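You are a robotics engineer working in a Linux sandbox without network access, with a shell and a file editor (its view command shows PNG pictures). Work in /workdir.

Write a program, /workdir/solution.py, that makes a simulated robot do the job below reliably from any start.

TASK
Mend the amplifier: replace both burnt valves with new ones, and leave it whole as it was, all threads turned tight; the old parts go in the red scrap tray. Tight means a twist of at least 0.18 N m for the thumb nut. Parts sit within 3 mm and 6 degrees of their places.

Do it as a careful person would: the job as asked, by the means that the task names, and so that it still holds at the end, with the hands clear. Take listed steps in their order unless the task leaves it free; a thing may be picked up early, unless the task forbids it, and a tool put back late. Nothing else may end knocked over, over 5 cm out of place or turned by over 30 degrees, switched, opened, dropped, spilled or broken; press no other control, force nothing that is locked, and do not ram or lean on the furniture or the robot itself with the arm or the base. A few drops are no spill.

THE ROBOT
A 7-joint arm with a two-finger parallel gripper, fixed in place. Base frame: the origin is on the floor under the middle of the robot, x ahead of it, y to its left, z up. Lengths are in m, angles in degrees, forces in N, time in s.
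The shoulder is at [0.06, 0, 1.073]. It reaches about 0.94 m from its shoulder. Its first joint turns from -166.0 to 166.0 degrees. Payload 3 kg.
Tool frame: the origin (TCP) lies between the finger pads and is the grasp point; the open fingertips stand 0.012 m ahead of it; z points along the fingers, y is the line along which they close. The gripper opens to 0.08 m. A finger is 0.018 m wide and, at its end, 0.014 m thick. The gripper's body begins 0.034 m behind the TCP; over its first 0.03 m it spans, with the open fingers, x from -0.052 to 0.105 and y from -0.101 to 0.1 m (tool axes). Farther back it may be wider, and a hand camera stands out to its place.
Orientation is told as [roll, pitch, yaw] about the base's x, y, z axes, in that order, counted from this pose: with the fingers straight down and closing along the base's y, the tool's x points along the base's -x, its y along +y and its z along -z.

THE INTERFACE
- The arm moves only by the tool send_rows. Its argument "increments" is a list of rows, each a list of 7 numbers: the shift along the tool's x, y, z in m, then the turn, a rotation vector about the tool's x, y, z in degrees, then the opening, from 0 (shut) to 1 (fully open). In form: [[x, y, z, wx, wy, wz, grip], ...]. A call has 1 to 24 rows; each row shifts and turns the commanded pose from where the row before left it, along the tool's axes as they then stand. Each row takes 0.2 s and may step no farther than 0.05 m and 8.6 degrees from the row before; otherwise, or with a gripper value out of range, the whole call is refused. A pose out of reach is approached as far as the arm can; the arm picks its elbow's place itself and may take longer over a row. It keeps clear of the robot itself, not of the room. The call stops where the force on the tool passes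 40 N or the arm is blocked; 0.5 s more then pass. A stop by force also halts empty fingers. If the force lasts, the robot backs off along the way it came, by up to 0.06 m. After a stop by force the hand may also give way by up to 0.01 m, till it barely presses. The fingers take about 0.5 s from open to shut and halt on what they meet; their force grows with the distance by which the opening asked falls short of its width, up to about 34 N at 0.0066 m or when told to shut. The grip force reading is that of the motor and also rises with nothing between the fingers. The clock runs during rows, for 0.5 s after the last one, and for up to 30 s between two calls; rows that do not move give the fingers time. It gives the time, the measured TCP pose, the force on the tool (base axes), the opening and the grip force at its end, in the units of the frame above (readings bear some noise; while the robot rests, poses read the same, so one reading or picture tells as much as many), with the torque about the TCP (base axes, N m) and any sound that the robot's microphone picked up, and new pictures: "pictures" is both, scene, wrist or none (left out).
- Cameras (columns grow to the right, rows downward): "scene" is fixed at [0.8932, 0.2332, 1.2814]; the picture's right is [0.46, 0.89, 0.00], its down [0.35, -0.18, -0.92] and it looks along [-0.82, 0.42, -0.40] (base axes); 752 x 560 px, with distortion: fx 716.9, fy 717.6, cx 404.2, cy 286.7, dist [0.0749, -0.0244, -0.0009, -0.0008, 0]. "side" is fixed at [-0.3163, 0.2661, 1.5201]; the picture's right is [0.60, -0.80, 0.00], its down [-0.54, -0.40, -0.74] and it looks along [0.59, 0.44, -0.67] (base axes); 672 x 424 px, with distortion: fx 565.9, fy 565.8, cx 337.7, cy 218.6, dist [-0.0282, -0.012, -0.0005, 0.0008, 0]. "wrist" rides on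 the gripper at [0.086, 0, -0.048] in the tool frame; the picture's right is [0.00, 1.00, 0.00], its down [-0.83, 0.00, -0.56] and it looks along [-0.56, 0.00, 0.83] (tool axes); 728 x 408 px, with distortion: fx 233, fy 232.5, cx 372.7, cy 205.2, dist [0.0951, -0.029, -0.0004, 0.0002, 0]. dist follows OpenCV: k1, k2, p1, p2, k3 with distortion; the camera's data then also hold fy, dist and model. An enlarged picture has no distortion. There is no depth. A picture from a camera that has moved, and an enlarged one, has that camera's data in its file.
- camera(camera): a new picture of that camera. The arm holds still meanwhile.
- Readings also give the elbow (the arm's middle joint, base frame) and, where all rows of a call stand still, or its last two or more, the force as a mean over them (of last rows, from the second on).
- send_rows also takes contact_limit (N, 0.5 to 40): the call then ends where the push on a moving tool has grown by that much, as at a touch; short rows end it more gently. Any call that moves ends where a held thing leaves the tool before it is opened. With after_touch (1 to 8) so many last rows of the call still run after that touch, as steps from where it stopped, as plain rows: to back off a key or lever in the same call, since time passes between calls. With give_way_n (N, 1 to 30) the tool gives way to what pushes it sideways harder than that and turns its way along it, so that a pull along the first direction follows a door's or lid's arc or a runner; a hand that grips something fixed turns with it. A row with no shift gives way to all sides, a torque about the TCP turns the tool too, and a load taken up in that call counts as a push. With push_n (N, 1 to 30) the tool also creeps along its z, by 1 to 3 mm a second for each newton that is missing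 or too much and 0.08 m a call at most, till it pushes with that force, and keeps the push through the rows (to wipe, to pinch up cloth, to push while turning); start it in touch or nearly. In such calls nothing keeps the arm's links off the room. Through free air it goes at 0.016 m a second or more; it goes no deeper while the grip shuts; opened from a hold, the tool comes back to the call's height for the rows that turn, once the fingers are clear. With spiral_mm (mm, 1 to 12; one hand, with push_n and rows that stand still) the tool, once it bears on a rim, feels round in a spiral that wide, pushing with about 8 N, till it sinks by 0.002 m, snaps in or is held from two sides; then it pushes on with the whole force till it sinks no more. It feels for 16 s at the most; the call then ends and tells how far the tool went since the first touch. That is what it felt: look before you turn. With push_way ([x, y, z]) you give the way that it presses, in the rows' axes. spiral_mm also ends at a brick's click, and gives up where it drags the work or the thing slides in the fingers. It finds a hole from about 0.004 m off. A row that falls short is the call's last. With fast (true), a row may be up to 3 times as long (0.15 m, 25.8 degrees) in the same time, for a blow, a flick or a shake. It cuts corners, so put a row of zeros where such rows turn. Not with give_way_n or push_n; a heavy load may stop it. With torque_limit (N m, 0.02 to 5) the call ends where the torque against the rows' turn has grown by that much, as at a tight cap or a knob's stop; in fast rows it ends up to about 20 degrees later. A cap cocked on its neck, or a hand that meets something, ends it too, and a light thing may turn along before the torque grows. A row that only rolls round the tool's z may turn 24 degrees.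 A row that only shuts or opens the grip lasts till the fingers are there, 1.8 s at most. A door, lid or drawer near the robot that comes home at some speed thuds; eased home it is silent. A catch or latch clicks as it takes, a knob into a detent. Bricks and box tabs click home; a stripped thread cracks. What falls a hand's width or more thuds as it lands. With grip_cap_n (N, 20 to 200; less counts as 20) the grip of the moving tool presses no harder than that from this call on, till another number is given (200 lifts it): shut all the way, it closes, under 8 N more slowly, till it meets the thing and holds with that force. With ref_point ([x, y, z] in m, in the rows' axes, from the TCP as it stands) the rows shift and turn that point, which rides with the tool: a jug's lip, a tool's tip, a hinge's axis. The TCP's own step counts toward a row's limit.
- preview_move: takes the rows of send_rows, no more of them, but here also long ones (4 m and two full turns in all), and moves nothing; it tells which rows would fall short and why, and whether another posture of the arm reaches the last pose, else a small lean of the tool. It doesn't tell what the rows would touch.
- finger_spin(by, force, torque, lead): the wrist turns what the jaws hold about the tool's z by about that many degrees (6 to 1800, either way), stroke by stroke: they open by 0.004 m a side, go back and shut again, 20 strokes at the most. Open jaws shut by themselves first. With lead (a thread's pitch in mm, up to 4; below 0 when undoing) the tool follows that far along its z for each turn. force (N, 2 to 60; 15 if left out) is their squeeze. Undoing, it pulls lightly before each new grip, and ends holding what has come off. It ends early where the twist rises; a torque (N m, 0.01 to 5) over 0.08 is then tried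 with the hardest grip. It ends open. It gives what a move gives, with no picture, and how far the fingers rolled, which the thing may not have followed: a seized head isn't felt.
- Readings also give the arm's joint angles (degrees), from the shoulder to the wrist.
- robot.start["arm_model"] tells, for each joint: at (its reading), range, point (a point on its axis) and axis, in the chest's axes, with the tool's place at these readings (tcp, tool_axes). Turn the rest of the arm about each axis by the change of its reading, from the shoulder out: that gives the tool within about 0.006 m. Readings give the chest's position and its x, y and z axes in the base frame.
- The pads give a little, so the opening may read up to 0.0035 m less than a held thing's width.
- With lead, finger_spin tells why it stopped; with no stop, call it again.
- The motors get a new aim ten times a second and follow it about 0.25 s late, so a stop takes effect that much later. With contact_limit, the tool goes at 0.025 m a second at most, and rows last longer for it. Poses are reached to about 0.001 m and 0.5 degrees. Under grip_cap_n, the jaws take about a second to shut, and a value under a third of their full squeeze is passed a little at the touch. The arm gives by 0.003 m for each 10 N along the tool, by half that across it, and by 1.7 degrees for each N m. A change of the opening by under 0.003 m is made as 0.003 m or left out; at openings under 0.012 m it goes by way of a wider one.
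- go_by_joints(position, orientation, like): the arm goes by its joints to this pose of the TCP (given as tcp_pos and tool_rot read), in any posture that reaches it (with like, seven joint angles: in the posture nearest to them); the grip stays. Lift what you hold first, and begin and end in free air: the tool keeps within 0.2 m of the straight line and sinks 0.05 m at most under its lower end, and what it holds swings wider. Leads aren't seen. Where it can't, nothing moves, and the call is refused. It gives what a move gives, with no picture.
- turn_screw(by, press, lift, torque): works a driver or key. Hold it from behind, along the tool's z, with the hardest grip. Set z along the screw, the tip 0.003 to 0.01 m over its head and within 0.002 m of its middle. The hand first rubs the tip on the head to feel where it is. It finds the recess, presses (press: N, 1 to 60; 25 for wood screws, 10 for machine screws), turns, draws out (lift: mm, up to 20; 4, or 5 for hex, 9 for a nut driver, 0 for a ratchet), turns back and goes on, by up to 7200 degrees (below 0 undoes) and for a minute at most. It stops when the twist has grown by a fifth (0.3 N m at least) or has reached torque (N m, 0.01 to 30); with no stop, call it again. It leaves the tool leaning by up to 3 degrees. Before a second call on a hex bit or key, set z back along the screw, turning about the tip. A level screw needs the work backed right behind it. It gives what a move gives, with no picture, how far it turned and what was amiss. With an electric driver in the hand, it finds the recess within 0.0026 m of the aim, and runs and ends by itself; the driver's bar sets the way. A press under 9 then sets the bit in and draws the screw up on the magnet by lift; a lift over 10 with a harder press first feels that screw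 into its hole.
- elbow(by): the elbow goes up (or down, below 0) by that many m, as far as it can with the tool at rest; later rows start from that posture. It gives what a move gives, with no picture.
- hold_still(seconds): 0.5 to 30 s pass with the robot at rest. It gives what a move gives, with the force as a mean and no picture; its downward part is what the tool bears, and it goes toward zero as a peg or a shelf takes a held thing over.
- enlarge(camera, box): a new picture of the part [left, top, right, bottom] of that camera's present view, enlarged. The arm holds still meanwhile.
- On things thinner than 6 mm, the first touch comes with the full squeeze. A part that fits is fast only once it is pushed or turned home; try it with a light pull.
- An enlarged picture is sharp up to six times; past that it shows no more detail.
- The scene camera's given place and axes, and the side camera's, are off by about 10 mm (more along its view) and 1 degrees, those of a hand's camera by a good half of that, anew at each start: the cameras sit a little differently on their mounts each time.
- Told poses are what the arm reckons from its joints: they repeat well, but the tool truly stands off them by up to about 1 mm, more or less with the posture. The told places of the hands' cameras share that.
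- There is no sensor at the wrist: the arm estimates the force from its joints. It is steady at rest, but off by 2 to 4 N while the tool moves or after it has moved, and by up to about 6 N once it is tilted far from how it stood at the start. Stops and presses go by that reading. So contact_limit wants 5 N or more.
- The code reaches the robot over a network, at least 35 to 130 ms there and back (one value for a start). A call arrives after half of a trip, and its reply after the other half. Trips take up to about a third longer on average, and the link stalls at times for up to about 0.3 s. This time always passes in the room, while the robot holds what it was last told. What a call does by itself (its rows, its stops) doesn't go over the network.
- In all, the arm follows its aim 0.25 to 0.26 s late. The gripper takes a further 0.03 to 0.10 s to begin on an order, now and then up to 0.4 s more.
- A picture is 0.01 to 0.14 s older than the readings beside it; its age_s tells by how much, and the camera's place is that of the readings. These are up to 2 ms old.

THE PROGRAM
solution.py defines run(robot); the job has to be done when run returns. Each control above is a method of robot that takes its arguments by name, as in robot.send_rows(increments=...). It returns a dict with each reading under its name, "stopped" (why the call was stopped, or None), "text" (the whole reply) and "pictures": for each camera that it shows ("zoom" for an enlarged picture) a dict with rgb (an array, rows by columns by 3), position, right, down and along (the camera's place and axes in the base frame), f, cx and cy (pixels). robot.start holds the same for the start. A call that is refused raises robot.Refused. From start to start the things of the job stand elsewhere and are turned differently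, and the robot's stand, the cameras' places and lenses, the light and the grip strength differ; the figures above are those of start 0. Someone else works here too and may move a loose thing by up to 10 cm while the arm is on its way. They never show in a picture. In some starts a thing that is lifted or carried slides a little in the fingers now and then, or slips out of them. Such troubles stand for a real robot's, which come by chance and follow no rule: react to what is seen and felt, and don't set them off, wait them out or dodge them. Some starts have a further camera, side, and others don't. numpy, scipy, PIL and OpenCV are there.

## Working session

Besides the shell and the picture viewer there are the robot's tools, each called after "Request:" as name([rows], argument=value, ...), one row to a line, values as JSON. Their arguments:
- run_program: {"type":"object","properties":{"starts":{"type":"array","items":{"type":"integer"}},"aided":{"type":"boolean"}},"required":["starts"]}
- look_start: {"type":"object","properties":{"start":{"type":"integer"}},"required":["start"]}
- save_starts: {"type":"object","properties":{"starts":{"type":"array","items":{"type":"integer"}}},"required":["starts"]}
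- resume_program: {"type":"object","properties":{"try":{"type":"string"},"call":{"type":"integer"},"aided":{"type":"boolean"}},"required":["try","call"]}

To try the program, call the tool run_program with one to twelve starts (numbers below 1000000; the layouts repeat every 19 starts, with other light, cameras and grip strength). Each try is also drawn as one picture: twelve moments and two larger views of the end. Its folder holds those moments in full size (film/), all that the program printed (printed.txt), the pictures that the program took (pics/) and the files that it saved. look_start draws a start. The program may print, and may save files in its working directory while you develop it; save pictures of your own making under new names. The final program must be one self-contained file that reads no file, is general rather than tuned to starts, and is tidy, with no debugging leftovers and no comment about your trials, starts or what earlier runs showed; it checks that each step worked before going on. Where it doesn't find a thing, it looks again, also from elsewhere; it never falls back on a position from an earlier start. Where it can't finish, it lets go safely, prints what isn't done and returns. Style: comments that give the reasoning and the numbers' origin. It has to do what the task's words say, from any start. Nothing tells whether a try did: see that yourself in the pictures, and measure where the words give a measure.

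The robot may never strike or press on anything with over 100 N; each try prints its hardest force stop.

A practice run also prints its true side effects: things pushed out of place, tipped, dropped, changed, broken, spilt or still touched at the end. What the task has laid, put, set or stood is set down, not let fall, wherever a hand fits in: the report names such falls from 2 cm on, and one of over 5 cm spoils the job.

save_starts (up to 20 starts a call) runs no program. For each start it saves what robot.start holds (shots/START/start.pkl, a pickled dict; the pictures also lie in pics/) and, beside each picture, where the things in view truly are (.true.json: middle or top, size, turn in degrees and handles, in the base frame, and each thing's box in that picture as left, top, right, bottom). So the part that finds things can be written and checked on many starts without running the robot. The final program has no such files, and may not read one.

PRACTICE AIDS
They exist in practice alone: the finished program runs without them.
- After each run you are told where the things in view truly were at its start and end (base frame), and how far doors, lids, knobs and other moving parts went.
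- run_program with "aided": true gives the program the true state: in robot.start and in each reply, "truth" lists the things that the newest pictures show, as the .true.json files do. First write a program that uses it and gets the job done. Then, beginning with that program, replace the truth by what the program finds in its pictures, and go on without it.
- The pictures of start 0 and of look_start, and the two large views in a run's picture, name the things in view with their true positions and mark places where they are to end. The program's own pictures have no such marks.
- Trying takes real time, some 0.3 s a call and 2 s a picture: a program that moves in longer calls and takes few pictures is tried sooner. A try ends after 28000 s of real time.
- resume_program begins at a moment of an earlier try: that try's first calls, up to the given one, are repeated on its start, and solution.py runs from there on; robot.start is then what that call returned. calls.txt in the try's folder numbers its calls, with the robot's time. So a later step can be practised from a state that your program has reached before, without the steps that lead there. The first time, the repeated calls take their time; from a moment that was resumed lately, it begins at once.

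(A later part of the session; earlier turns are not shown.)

```bash
cd /workdir/dev; cat p40_things.py; cat p60_plan.py
```

```text
# ---------------------------------------------------------------------------------------------
# The things of the job, each in a frame of its own. Sizes were measured in enlarged pictures.
# ---------------------------------------------------------------------------------------------

BENCH_GUESS = 0.74      # the usual height of a workbench; the pictures then measure it
ORIGIN = np.zeros(3), np.eye(3)

# Amplifier: origin on the bench under the stud, x along the bar, y away from the front panel.
DECK, SOCKET_TOP, POST_TOP, STUD_TOP = 0.054, 0.060, 0.130, 0.150
SOCKET_X = (-0.038, 0.038)
DECK_FRONT, DECK_BACK, DECK_HALF = -0.038, 0.122, 0.150
ARROW_TIP, ARROW_BASE, ARROW_HALF, ARROW_TOP = -0.0187, -0.0276, 0.005, 0.0546
# Bar and nut: origin in the middle of the underside.
BAR_HALF, BAR_THICKNESS, BAR_HOLE = (0.056, 0.016), 0.008, 0.0102
NUT_RADIUS, NUT_HEIGHT, NUT_FACE, NUT_HOLE = 0.013, 0.015, 0.0124, 0.0032
NUT_NECK, NECK_RADIUS, NUT_LEAN = 0.005, 0.0065, 42.0      # at that tilt it rests on both rims
NUT_SEAT = POST_TOP + BAR_THICKNESS
# Valve: origin in the underside of its base, z toward the dome, x toward the white mark.
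BASE_RADIUS, BASE_HEIGHT, GLASS_RADIUS, VALVE_TOP = 0.016, 0.020, 0.0143, 0.072
PINS_RADIUS, PINS_LENGTH, SPIGOT_LENGTH = 0.010, 0.011, 0.014
DOME_CENTRE = VALVE_TOP - GLASS_RADIUS
# Holder and tray: origin in the middle of the underside, x along the long side.
HOLDER_HALF, HOLDER_HEIGHT, HOLDER_HOLE, HOLE_X = (0.065, 0.028), 0.024, 0.011, (-0.034, 0.034)
TRAY_HALF, TRAY_HEIGHT, TRAY_FLOOR, TRAY_WALL = (0.085, 0.0625), 0.032, 0.004, 0.004
# Instruction card: origin at the right end of its foot, leaning back along y.
CARD_WIDTH, CARD_LENGTH, CARD_LEAN = 0.42, 0.30, 20.0
CLUTTER_HEIGHT = 0.040      # taken for other things on the bench; guitar parts stand up to 35 mm


def lifted(pose, z, x=0.0):
    return place(pose, [x, 0.0, z]), pose[1]


def amp_solids(pose):
    return [box(pose, [-DECK_HALF, DECK_FRONT, 0], [DECK_HALF, DECK_BACK, DECK]),
            box(pose, [-0.125, -0.056, 0.010], [0.045, DECK_FRONT, 0.040]),         # knobs
            box(pose, [-0.131, 0.074, DECK], [-0.068, 0.102, 0.106]),               # transformers: core, bells
            box(pose, [-0.126, 0.060, DECK], [-0.074, 0.116, 0.100]),
            box(pose, [0.059, 0.073, DECK], [0.139, 0.103, 0.120]),
            box(pose, [0.066, 0.056, DECK], [0.133, 0.120, 0.112]),
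            cylinder(pose, 0.018, DECK, 0.106, 0.022, 0.092), cylinder(pose, 0.013, DECK, 0.105, -0.030, 0.095),
            cylinder(pose, 0.0052, DECK, POST_TOP), cylinder(pose, 0.0025, DECK, STUD_TOP),
            *[cylinder(pose, BASE_RADIUS, DECK, SOCKET_TOP, x) for x in SOCKET_X]]


def bar_solids(pose):
    return [box(pose, [-BAR_HALF[0], -BAR_HALF[1], 0], [*BAR_HALF, BAR_THICKNESS])]


def nut_solids(pose):
    return [cylinder(pose, NUT_RADIUS, NUT_NECK, NUT_HEIGHT), cylinder(pose, NECK_RADIUS, 0, NUT_NECK)]


def valve_solids(pose):
    return [cylinder(pose, BASE_RADIUS, 0, BASE_HEIGHT), capsule(pose, GLASS_RADIUS, BASE_HEIGHT, DOME_CENTRE),
            cylinder(pose, PINS_RADIUS, -SPIGOT_LENGTH, 0)]


def holder_solids(pose):
    return [box(pose, [-HOLDER_HALF[0], -HOLDER_HALF[1], 0], [*HOLDER_HALF, HOLDER_HEIGHT])]


def tray_solids(pose):
    x, y = TRAY_HALF
    outside = box(pose, [-x, -y, 0], [x, y, TRAY_HEIGHT])
    inside = box(pose, [TRAY_WALL - x, TRAY_WALL - y, TRAY_FLOOR], [x - TRAY_WALL, y - TRAY_WALL, 1.0])
    return [lambda points: np.maximum(outside(points), -inside(points))]


def card_face(pose):
    return pose[0], pose[1] @ rot_x(-CARD_LEAN)


def card_solids(pose):
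    return [box(card_face(pose), [-CARD_WIDTH, 0, -0.01], [0, 0.15, CARD_LENGTH])]


SOLIDS = dict(amp=amp_solids, bar=bar_solids, nut=nut_solids, old=valve_solids, new=valve_solids,
              holder=holder_solids, tray=tray_solids, card=card_solids)


def kind(name):
    return name.split()[0]


def prism(loop, height):
    return np.vstack([loop, loop + height * UP])


VALVE_SKIN = np.vstack([ring(r, z, count=12) for r, z in (
    (0.004, -SPIGOT_LENGTH), (PINS_RADIUS, -PINS_LENGTH), (BASE_RADIUS, 0), (BASE_RADIUS, 0.01),
    (BASE_RADIUS, BASE_HEIGHT), (GLASS_RADIUS, 0.033), (GLASS_RADIUS, 0.045), (GLASS_RADIUS, DOME_CENTRE),
    (0.010, VALVE_TOP - 0.004), (0.003, VALVE_TOP))])
NUT_SKIN = np.vstack([ring(r, z, count=12) for r, z in (
    (NECK_RADIUS, 0), (NUT_RADIUS, NUT_NECK), (NUT_RADIUS, NUT_HEIGHT))])
SKINS = dict(old=VALVE_SKIN, new=VALVE_SKIN, nut=NUT_SKIN,
             bar=prism(subdivide(rounded_rectangle(*BAR_HALF, 0.002, 0), 0.008), BAR_THICKNESS),
             holder=prism(subdivide(rounded_rectangle(*HOLDER_HALF, 0.001, 0), 0.008), HOLDER_HEIGHT))


# Outlines depend on the eye's place in the thing's frame. Each is a loop of points, its contrast
# and, if only a part of it can be trusted, a test for that part.

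def deck_outlines(eye):
    arrows = [(np.array([[x, ARROW_TIP, ARROW_TOP], [x - ARROW_HALF, ARROW_BASE, ARROW_TOP],
                         [x + ARROW_HALF, ARROW_BASE, ARROW_TOP]]), REDDER) for x in SOCKET_X]
    half_depth = (DECK_BACK - DECK_FRONT) / 2
    deck = rounded_rectangle(DECK_HALF, half_depth, 0.001, DECK) + [0, DECK_FRONT + half_depth, 0]
    return arrows + [(deck, None, lambda p: p[:, 1] < 0.04)]


def bar_outlines(eye):
    body = prism(rounded_rectangle(*BAR_HALF, 0.006, 0.0), BAR_THICKNESS)

    def near_rim(x):        # the far rim has the hole's own brown wall beside it, and no contrast
        return lambda p: np.sum((p - [x, 0, 0])[:, :2] * unit(eye - [x, 0, 0])[:2], 1) > -0.001

    return [(silhouette(body, eye), None)] + [(ring(BAR_HOLE, BAR_THICKNESS, x), None, near_rim(x)) for x in SOCKET_X]


def nut_face_outlines(eye):
    return [(ring(NUT_FACE, NUT_HEIGHT), YELLOWER), (ring(NUT_HOLE, NUT_HEIGHT), -YELLOWER)]


def nut_outlines(eye):
    """Head and neck where they stand out against the background, and the hole unless seen at a slant."""
    def beside(solid):
        return lambda p: solid(p + np.linspace(-0.02, 0.02, 21)[:, None, None] * unit(eye - p)).min(0) > 0.0005

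    head, neck = nut_solids(ORIGIN)
    return [(silhouette(prism(ring(NUT_RADIUS, NUT_NECK), NUT_HEIGHT - NUT_NECK), eye), -GREYER, beside(neck)),
            (silhouette(prism(ring(NECK_RADIUS, 0.0), NUT_NECK), eye), -GREYER, beside(head)),
            (ring(NUT_HOLE, NUT_HEIGHT * (eye[2] > 0)), DARKER, lambda p: np.abs(unit(eye - p)[:, 2]) > 0.4)]


def whole_amp_outlines(eye):
    """The amplifier with its bar and nut on."""
    outlines = deck_outlines(eye)
    for part, z in ((bar_outlines, POST_TOP), (nut_face_outlines, NUT_SEAT)):
        for loop, contrast, *keep in part(eye - z * UP):
            outlines.append((loop + z * UP, contrast, *keep))
    return outlines


def assembled_solids(pose):
    valves = [valve_solids(lifted(pose, SOCKET_TOP, x)) for x in SOCKET_X]
    return (amp_solids(pose) + valves[0] + valves[1] + bar_solids(lifted(pose, POST_TOP))
            + nut_solids(lifted(pose, NUT_SEAT)))


def valve_outlines(eye):
    """The black base and spigot. The glass hardly shows, and its dome is a mirror."""
    base = silhouette(prism(ring(BASE_RADIUS, 0.0), BASE_HEIGHT), eye)
    spigot = silhouette(np.vstack([ring(0.004, 0.0), ring(0.004, 0.002 - SPIGOT_LENGTH),
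                                   ring(0.002, -SPIGOT_LENGTH)]), eye)
    return [(base, DARKER), (spigot, DARKER, lambda p: (p[:, 2] < -0.007) & (eye[2] < 0.04))]


def upright_outlines(eye):
    """A standing valve. Seen this steeply, its base mirrors the wood, but its shoulder stays grey."""
    toward = unit(eye[:2])
    base = silhouette(prism(ring(BASE_RADIUS, 0.0), BASE_HEIGHT), eye)
    return [(ring(BASE_RADIUS, BASE_HEIGHT), GREYER, lambda p: p[:, :2] @ toward > -0.006),
            (base, DARKER, lambda p: p[:, 2] < BASE_HEIGHT / 2)]


def find_mark(view, pose, solids):
    """How clearly the white mark shows at each degree round a valve's base; NaN where it can't be seen.

    The mark is 12 degrees wide. Blue sets it off best from the black base and the wood that it mirrors.
    """
    points = place(pose, np.stack([ring(BASE_RADIUS, z, count=360) for z in np.linspace(0.005, 0.015, 7)]))
    colours, seen = view.read(view.project(points))
    seen &= view.sees(points.reshape(-1, 3), solids, margin=0.001).reshape(seen.shape)
    seen &= np.abs(wrap(np.arange(360) - heading(local(pose, view.pose()[0])))) < 75
    blue = np.sum(np.log(colours[..., 2] + 20) * seen, 0) / np.where(seen.sum(0) >= 3, seen.sum(0), np.nan)

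    def mean(first, last):
        return np.mean([np.roll(blue, -k) for k in range(first, last + 1)], 0)

    return mean(-6, 6) - np.maximum(mean(-15, -9), mean(9, 15))


def holder_outlines(eye):
    top = rounded_rectangle(*HOLDER_HALF, 0.0005, HOLDER_HEIGHT)
    return [(top, None)] + [(ring(HOLDER_HOLE, HOLDER_HEIGHT, x), DARKER) for x in HOLE_X]


def tray_outlines(eye):
    return [(silhouette(prism(rounded_rectangle(*TRAY_HALF, 0.012, 0.0), TRAY_HEIGHT), eye), REDDER)]


def card_outlines(eye):
    corners = [[0, 0, 0], [0, 0, CARD_LENGTH], [-CARD_WIDTH, 0, CARD_LENGTH], [-CARD_WIDTH, 0, 0]]
    return [(place(card_face(ORIGIN), corners), GREYER, lambda p: p[:, 2] < 0.05)]


# Patterns rate the places of a picture that is laid flat on a level; see search.

def frame_round(half_x, half_y, gap, width):
    inner = within(-half_x - gap, half_x + gap, -half_y - gap, half_y + gap)
    outer = within(-half_x - gap - width, half_x + gap + width, -half_y - gap - width, half_y + gap + width)
    return lambda x, y: outer(x, y) & ~inner(x, y)


def amp_pattern(colours):
    """Its two red arrows on the grey deck."""
    def arrow(x0, r0, r1):
        return lambda x, y: around(r0, r1, x0)(x, y - (ARROW_TIP + 2 * ARROW_BASE) / 3)

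    def score(mean, yaw):
        return np.minimum(*(mean(colours.red, arrow(x, 0, 0.003)) - mean(colours.red, arrow(x, 0.008, 0.012))
                            for x in SOCKET_X))
    return score


def bar_pattern(colours):
    """A brown strip with a hole at either end."""
    def holes(x, y):
        return np.hypot(np.abs(x) - SOCKET_X[1], y) < 0.007

    def body(x, y):
        return (within(-0.053, 0.053, -0.014, 0.014)(x, y) & (np.hypot(x, y) > 0.018)
                & (np.hypot(np.abs(x) - SOCKET_X[1], y) > 0.011))

    rim = frame_round(*BAR_HALF, 0.006, 0.008)
    return lambda mean, yaw: mean(colours.brown, body) - mean(colours.brown, rim) - mean(colours.brown, holes) / 2


def nut_pattern(colours):
    return lambda mean, yaw: mean(colours.brass, around(0.004, 0.011)) - mean(colours.brass, around(0.018, 0.026))


def tray_pattern(colours):
    inside, rim = frame_round(*TRAY_HALF, -0.016, 0.014), frame_round(*TRAY_HALF, 0.003, 0.014)
    return lambda mean, yaw: mean(colours.red, inside) - mean(colours.red, rim)


def burnt_pattern(colours):
    """A lying old valve: a black base, brown glass and a dome gone white."""
    black, brown = colours.grey * colours.dark, (1 - colours.grey) * (1 - colours.red) * colours.seen
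    return lambda mean, yaw: np.minimum.reduce([mean(black, within(0.002, 0.018, -0.010, 0.010)),
                                                mean(brown, within(0.026, 0.054, -0.009, 0.009)),
                                                mean(colours.grey * (1 - black), within(0.063, 0.070, -0.006, 0.006))])


def valve_pattern(colours):
    """A lying new valve: a black base and a darkish core, with little of the kind round them."""
    stuff = (1 - colours.wood) * (1 - colours.brown) * (1 - colours.red) * (1 - colours.pale) * colours.seen
    black = colours.grey * colours.dark
    rim = frame_round(0.040, BASE_RADIUS, 0.005, 0.008)

    def score(mean, yaw):
        body = np.minimum(mean(black, within(0.002, 0.018, -0.012, 0.012)),
                          mean(stuff, within(0.022, 0.064, -0.008, 0.008)))
        return body - mean(stuff, lambda x, y: rim(x - 0.030, y))
    return score


def holder_pattern(colours):
    """Wood on wood: it shows by its straight edges and its two holes, dark or with a valve in them."""
    gy, gx = np.gradient(cv2.GaussianBlur(colours.light, (0, 0), 0.7))
    strength, normal = ramp(np.hypot(gx, gy), 0.015, 0.06) * colours.seen, np.arctan2(gy, gx)
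    light = np.clip(colours.light - colours.wood_light, -0.7, 0.3)
    x1, y1 = HOLDER_HALF

    def score(mean, yaw):
        ends = strength * np.cos(2 * (normal - np.radians(yaw)))
        edges = (mean(ends, lambda x, y: within(x1 - 0.002, x1 + 0.002, -y1, y1)(np.abs(x), y))
                 - 2 * mean(ends, lambda x, y: within(-x1, x1, y1 - 0.002, y1 + 0.002)(x, np.abs(y)))) / 3
        holes = [mean(light, around(0.014, 0.020, x)) - mean(light, around(0, 0.009, x)) for x in HOLE_X]
        return (edges + sum(np.clip(hole, 0, 0.4) for hole in holes)) * mean(colours.wood, within(-x1, x1, -y1, y1))
    return score


def card_pattern(colours):
    """The right end of its foot: white behind, bench in front and beside."""
    white = colours.grey * (1 - colours.dark)

    def score(mean, yaw):
        behind = np.minimum(mean(white, within(-0.06, -0.002, 0.002, 0.012)),
                            mean(white, within(-0.012, -0.002, 0.002, 0.03)))
        in_front = mean(white, within(-0.06, 0.0, -0.014, -0.002))
        return behind - in_front - mean(white, within(0.004, 0.024, -0.01, 0.012))
    return score


LYING = rot_y(90.0)     # a valve on its side, dome toward x
# For each kind: pattern, its height over the thing's foot, its radius, the yaws to try, outlines.
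LOOKS = dict(amp=(amp_pattern, ARROW_TOP, 0.06, range(-45, 46, 3), deck_outlines),
             bar=(bar_pattern, BAR_THICKNESS, 0.08, range(0, 180, 6), bar_outlines),
             nut=(nut_pattern, NUT_HEIGHT, 0.03, [0], nut_outlines),
             tray=(tray_pattern, TRAY_HEIGHT, 0.135, range(0, 180, 5), tray_outlines),
             holder=(holder_pattern, HOLDER_HEIGHT, 0.076, range(0, 180, 3), holder_outlines),
             card=(card_pattern, 0.0, 0.065, range(-9, 10, 3), card_outlines),
             new=(valve_pattern, BASE_RADIUS, 0.09, range(0, 360, 8), valve_outlines),
             old=(burnt_pattern, BASE_RADIUS, 0.09, range(0, 360, 8), valve_outlines))


def spot(sort, view, ground, half, solids=(), count=1):
    """Likely poses of a kind of thing that rests on the level pose ground, within half of its origin."""
    pattern, height, radius, yaws, _ = LOOKS[sort]
    cell = 0.002 if sort != "tray" else 0.003
    reach_x, reach_y = np.broadcast_to(half, 2) + radius
    points = plane(ground, (-reach_x, reach_x), (-reach_y, reach_y), height, cell)
    rgb, seen = view.read_plane(points)
    if solids:
        coarse = points[::3, ::3]
        visible = view.sees(coarse.reshape(-1, 3) + 0.002 * UP, solids).reshape(coarse.shape[:2])
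        seen &= np.kron(visible, np.ones((3, 3), bool))[:seen.shape[0], :seen.shape[1]]
    found = []
    for score, point, yaw in search(points, cell, radius, pattern(Colours(rgb, seen)), yaws, count):
        R = ground[1] @ rot_z(yaw)
        found.append((score, (point, R @ LYING) if sort in ("new", "old") else (point - height * UP, R)))
    return found


def spot_tray(view):
    """Rough place of the largest red patch that is as large as the tray, or None."""
    red = cv2.morphologyEx(np.uint8(Colours(cv2.blur(view.rgb, (3, 3)), view.open > 0).red > 0.5),
                           cv2.MORPH_OPEN, np.ones((3, 3), np.uint8))
    count, _, stats, centres = cv2.connectedComponentsWithStats(red)
    for k in sorted(range(1, count), key=lambda k: -stats[k, cv2.CC_STAT_AREA]):
        point = view.hit(centres[k], BENCH_GUESS + TRAY_HEIGHT / 2)
        area = stats[k, cv2.CC_STAT_AREA] * (local(view.pose(), point)[2] / view.f[0]) ** 2
        if 0.002 < area < 0.05 and np.hypot(*point[:2]) < 1.1:
            return point
    return None


def spot_amp(view, near, shoulder):
    """Rough pose of the amplifier, from the bar on top of it; its front faces the robot."""
    score, (p, R) = spot("bar", view, (near * [1, 1, 0] + (BENCH_GUESS + POST_TOP) * UP, np.eye(3)), 0.47)[0]
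    if score < 0.55:
        return None
    return p - POST_TOP * UP, R if R[:, 1] @ (p - shoulder) > 0 else R @ rot_z(180)


def sight_on_nut(views, amp):
    """Shift the amplifier, and the camera on its mount, till all views see the brass nut in one place."""
    seat = lifted(amp, NUT_SEAT)
    top = seat[0] + NUT_HEIGHT * UP
    pixels = [view.project(spot("nut", view, seat, 0.035)[0][1][0] + NUT_HEIGHT * UP) for view in views]
    sigma = np.array([0.02, 0.02, 0.001, *MOUNT_DOUBT])

    def misses(x):
        shift, mount = np.split(x * sigma, [3])
        return np.concatenate([x] + [(view.project(top + shift, mount) - pixel) / view.scale(top) / 0.002
                                     for view, pixel in zip(views, pixels)])

    shift, mount = np.split(optimize.least_squares(misses, np.zeros(9), loss="soft_l1").x * sigma, [3])
    views[0].mount += mount
    return amp[0] + shift, amp[1]


def map_bench(views, ground, solids):
    """Returns the y of the bench's front edge, and a solid for all that is not bare bench behind it.

    What the known solids hide in every view counts as bare; what no view covers, as taken.
    """
    cell, corner = 0.005, np.array([-0.40, -0.45])
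    points = plane(ground, (corner[0], 0.75), (corner[1], 0.35), 0.0, cell)
    bare, hidden, covered = (np.zeros(points.shape[:2], bool) for _ in range(3))
    for view in views:
        colours = Colours(*view.read_plane(points))
        visible = view.sees(points.reshape(-1, 3), solids, margin=0.005).reshape(bare.shape)
        bare |= visible & (colours.wood > 0.5)
        covered |= visible & colours.seen
        hidden |= ~visible
    taken = ndimage.binary_opening(~bare & (covered | ~hidden), np.ones((2, 2)))
    taken |= ndimage.binary_closing(taken, np.ones((5, 5)))
    # The floor and the bench's legs can have its colour, but only in loose patches and narrow tongues.
    parts, _ = ndimage.label(~taken)
    row, column = np.int32(-corner[::-1] / cell)
    taken = parts != parts[row, column]
    edge = int(np.median(np.argmin(taken[:, column - 30:column + 40], axis=0)))
    taken[:edge + 2] = False
    apart = cell * (ndimage.distance_transform_edt(~taken) - ndimage.distance_transform_edt(taken) + taken - 0.5)

    def distance(points):
        p = local(ground, points)
        at = np.moveaxis((p[..., 1::-1] - corner[::-1]) / cell, -1, 0)
        beside = ndimage.map_coordinates(apart, at, order=1, mode="nearest")
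        return overshoot(np.stack([beside, p[..., 2] - CLUTTER_HEIGHT], -1))
    return corner[1] + cell * edge, distance


# ---------------------------------------------------------------------------------------------
# Choosing a grasp: it has to have room and be within reach both where a thing is and where it goes.
# ---------------------------------------------------------------------------------------------

# pose: the tool in the thing's frame, closing along its y; gap: each open finger's distance from it.
Grasp = namedtuple("Grasp", "pose width gap cost")
# start and goal are the thing's poses; cost is the sum of all that is not ideal about them.
Plan = namedtuple("Plan", "name grasp start goal cost")

FINGER_ROOM = 0.0015    # what is left of the pictures' and the arm's errors, 1 mm each
BODY_ROOM = 0.005       # the hand's body is known less well


def grasp_at(point, width, pitch=0.0, flip=0, rise=0.0, gap=0.005, cost=0.0):
    """A grasp that comes down the thing's z, or leans toward its x by pitch; rise makes it shallow."""
    R = rot_y(-pitch) @ down(flip)
    return Grasp((np.array(point) - rise * R[:, 2], R), width, gap, cost)


def side_grasps():
    """Across a lying valve's glass or base. The pads reach at least 4 mm past its middle."""
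    return [grasp_at([0, 0, along], 2 * radius, pitch, flip, rise, gap, a + b + c + abs(pitch - 70) / 30)
            for along, radius, a in ((0.040, GLASS_RADIUS, 0), (0.032, GLASS_RADIUS, 0.2), (0.049, GLASS_RADIUS, 0.3),
                                     (0.055, GLASS_RADIUS, 1.5), (0.010, BASE_RADIUS, 1))
            for rise, b in ((-0.001, 0), (0.002, 0.3), (0.005, 1), (0.008, 2.5))
            for gap, c in ((0.005, 0), (0.0025, 1.5))
            for pitch in range(40, 141, 10) for flip in (0, 180)]


def end_grasps():
    """From a lying valve's dome to the rim of its base, for one that has no room at its sides.

    End to end it is 86 mm, more than the jaws open, but 18 to 25 degrees askew it is 74 mm. With
    the pads' middle 19.5 mm off its origin, both touch 4 mm inside their edge and miss the pins.
    """
    grasps = []
    for skew in (18, 25):
        for side in (-120, -90, -60, 60, 90, 120):      # where the rim is touched; 0 is on top
            outward, _, closing = (rot_z(180 + side) @ rot_y(-skew)).T
            low = -BASE_RADIUS * np.sin(np.radians(skew))
            high = DOME_CENTRE * closing[2] + GLASS_RADIUS
            along = unit([1, 0, 0] - closing[0] * closing)
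            for y in (closing, -closing):
                R = np.column_stack([np.cross(y, along), y, along])
                corner = np.abs(outward @ R).sum() - 1      # a pad set corner first juts out farther
                p = (0.0198 + 0.006 * corner) * outward + (low + high) / 2 * closing
                grasps += [Grasp((p - rise * along, R), high - low, (FULL_OPENING - high + low) / 2, 5 * corner + cost)
                           for rise, cost in ((0.0, 4.0), (0.003, 4.3), (0.006, 5.5)) if rise < 0.005 or abs(side) > 60]
    return grasps


def top_grasps(pitches):
    """Over a standing valve's dome. The deeper it is held, the farther it can slide without falling."""
    return [grasp_at([0, 0, z], 2 * GLASS_RADIUS, pitch, flip, gap=0.0055, cost=cost)
            for pitch in pitches for z, cost in ((0.044, 0), (0.050, 1), (0.057, 3)) for flip in (0, 180)]


def holder_grasps():
    return [grasp_at([x, 0, z], 2 * HOLDER_HALF[1], pitch, flip, 0.0, gap, 30 * abs(x) + abs(pitch) / 15 + a + b)
            for x in np.arange(-5, 6) * 0.011 for pitch in (-30, -15, 0, 15, 30) for flip in (0, 180)
            for z, a in ((0.019, 0), (0.024, 1)) for gap, b in ((0.006, 0), (0.003, 1.5))]


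def bar_grasps():
    """Across its width. The first two come straight down on its middle, 2 mm short of its underside."""
    return [grasp_at([x, 0, 0.004], 2 * BAR_HALF[1], pitch, flip, 0.0098 + 0.00012 * abs(pitch), gap,
                     80 * abs(x) + abs(pitch) / 10 + cost)
            for x in (0, -0.016, 0.016, -0.032, 0.032, -0.046, 0.046) for pitch in (0, -15, 15, -30, 30, -45, 45)
            for gap, cost in ((0.008, 0), (0.003, 2)) for flip in (0, 180)]


def nut_grasps():
    """Across its head, from any side, with the pads at least 4 mm past its widest part.

    The first comes straight down, 3 mm short of its underside.
    """
    return [grasp_at([0, 0, 0.010], 2 * NUT_RADIUS, pitch, flip, rise, gap, pitch / 30 + a + b)
            for pitch in range(0, 181, 10) for rise, a in ((0.0048, 0), (0.007, 0.5), (0.009, 2), (0.011, 3))
            for gap, b in ((0.009, 0), (0.003, 2)) for flip in (0, 180)
            if FINGERTIP - rise + 0.005 * abs(direction(pitch)[0]) > 0.004]


def nut_end_grasps():
    """From its top to its underside, for a nut on its side that has no room round its head."""
    poses = [chain(([0, 0, NUT_HEIGHT / 2], rot_x(90)), grasp_at([0, 0, 0], NUT_HEIGHT, rise=0.003, flip=flip).pose)
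             for flip in (0, 180)]
    return [Grasp(pose, NUT_HEIGHT, gap, cost) for pose in poses for gap, cost in ((0.007, 3), (0.003, 5))]


def fingertip_touches(point):
    """The shut fingertips on a point, flat or with one edge, at any yaw."""
    touches = []
    for about, angle in [(rot_x, 0), *itertools.product((rot_x, rot_y), (-40, -20, 20, 40))]:
        R = about(angle) @ down(0)
        tips = finger_points(0.0).reshape(-1, 3) @ R.T
        lowest = tips[tips[:, 2] < tips[:, 2].min() + 0.0005].mean(0)
        touches += [Grasp(chain((point, rot_z(yaw)), (-lowest, R)), 0.0, 0.0, abs(angle) / 15)
                    for yaw in range(0, 360, 30)]
    return touches


def spun(pose, angles, cost=0.0):
    """A round thing's pose, turned about its own axis, as (pose, cost) pairs; cost is per degree."""
    return [((pose[0], pose[1] @ rot_z(angle)), cost * abs(angle)) for angle in angles]


def cheapest(plans):
    return min((plan for plan in plans if plan), key=lambda plan: plan.cost, default=None)


def resting(sort, point, R):
    """The pose in which a thing rests on the level of point, with its middle over that point."""
    skin = SKINS[sort] @ R.T
    middle = (skin.min(0) + skin.max(0)) / 2
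    return point - [middle[0], middle[1], skin[:, 2].min()], R


class Planner(Mover):
    caution = 1.0           # the share of these two rooms that is insisted on

    def rate(self, name, pairs):
        """The cost of each (thing's pose, grasp) pair; infinite where there is no room or no reach."""
        p, R = (np.array(column) for column in zip(*[chain(pose, grasp.pose) for pose, grasp in pairs]))
        opening = np.array([grasp.width + 2 * grasp.gap for _, grasp in pairs])
        solids = self.scene.solids(name)
        # The hand feels its way down, so its fingertips need no room over the bench itself.
        beside = self.scene.solids(name, "bench") + [lambda points: points[..., 2] - self.scene.bench + FINGER_ROOM]
        fingers, body, wrist = np.zeros(len(p)), np.full(len(p), -np.inf), np.zeros(len(p))
        for value in np.unique(opening):
            these = opening == value
            fingers[these] = self.gaps(p[these], R[these], finger_points(value).reshape(-1, 3), beside)
        left = fingers > self.caution * FINGER_ROOM
        if left.any():
            body[left] = self.gaps(p[left], R[left], HAND_BODY, solids)
        for height in (0.0, HOVER):
            left = body > self.caution * BODY_ROOM
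            if left.any():
                q, reached = self.kin.solve(p[left] + height * UP, R[left])
                gaps = self.body_gaps(p[left] + height * UP, R[left], q, solids)
                body[left] = np.where(reached, np.minimum(body[left], gaps), -np.inf)
                ahead, aside = wrist_bend(q)
                wrist[left] += ramp(ahead, 15, -5) * (1 + np.abs(aside) / 10)
        lean = angle_between(R[:, :, 2], -UP)
        # finger_spin and every later turn are better off with the wrist away from its end stops.
        twist = wrap(lean_and_twist(R)[1] - self.kin.easiest_twist(p))
        cost = (3 * ramp(fingers, 0.005, FINGER_ROOM) ** 2 + 3 * ramp(body, 0.020, BODY_ROOM) ** 2
                + (lean / 60) ** 2 + (twist / 200) ** 2 + wrist + 6 * self.tried(p, R))
        return np.where(body > self.caution * BODY_ROOM, cost, np.inf)

    def plan(self, name, grasps, starts, goals):
        """The best way to take a thing to one of its goals, or None. Starts and goals are (pose, cost)."""
        if not goals:
            return None
        first = self.rate(name, [(pose, grasp) for grasp in grasps for pose, _ in starts]).reshape(len(grasps), -1)
        first += np.add.outer([grasp.cost for grasp in grasps], [cost for _, cost in starts])
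        goal_costs, order = np.array([cost for _, cost in goals]), np.argsort(first.min(1))
        best = None
        # The grasps that suit the start best are tried at the goals, some 200 pairs at a time.
        for batch in np.array_split(order, min(len(order), len(order) * len(goals) // 200 + 1))[:60]:
            if first[batch].min() + goal_costs.min() >= (best.cost if best else np.inf):
                break
            total = self.rate(name, [(pose, grasps[k]) for k in batch for pose, _ in goals]).reshape(len(batch), -1)
            total += np.add.outer(first[batch].min(1), goal_costs)
            if total.min() < (best.cost if best else np.inf):
                k, goal = np.unravel_index(total.argmin(), total.shape)
                best = Plan(name, grasps[batch[k]], starts[first[batch[k]].argmin()][0], goals[goal][0], total.min())
        return best

    def free_places(self, name, turns, room, near, count, avoid=None):
        """(pose, cost) pairs for a thing on bare bench, with room round it, the nearest to a point first."""
        sort = kind(name)
        points = plane(self.scene.frame, (-0.36, 0.50), (-0.34, 0.16), 0.0, 0.015).reshape(-1, 3)
        distance = np.linalg.norm((points - self.kin.shoulder)[:, :2], axis=1)
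        solids = self.scene.solids(name, "bench") + [self.scene.inboard]
        if avoid is not None:
            tree = spatial.cKDTree(avoid)
            solids.append(lambda points: tree.query(points)[0] - 0.006)
        # Between 0.33 and 0.76 m from the shoulder, the hand can point straight down at any yaw.
        points = points[(distance > 0.33) & (distance < 0.76) & (nearest(solids, points + 0.01 * UP) > room)]
        # Round things may roll when they are let go.
        brink = 10 * ramp(self.scene.inboard(points), 0.07, 0.02) * (sort in ("new", "nut"))
        places = []
        for R, turn_cost in turns:
            p = points + resting(sort, np.zeros(3), R)[0]
            gaps = self.gaps(p, np.broadcast_to(R, (len(p), 3, 3)), SKINS[sort], solids)
            cost = turn_cost + 10 * np.linalg.norm(points - near, axis=1) + 3 * ramp(gaps, AMPLE, room) + brink
            places += [((p[k], R), cost[k]) for k in np.argsort(cost) if gaps[k] > room][:max(3, count // len(turns))]
        return sorted(places, key=lambda pair: pair[1])[:count]
```

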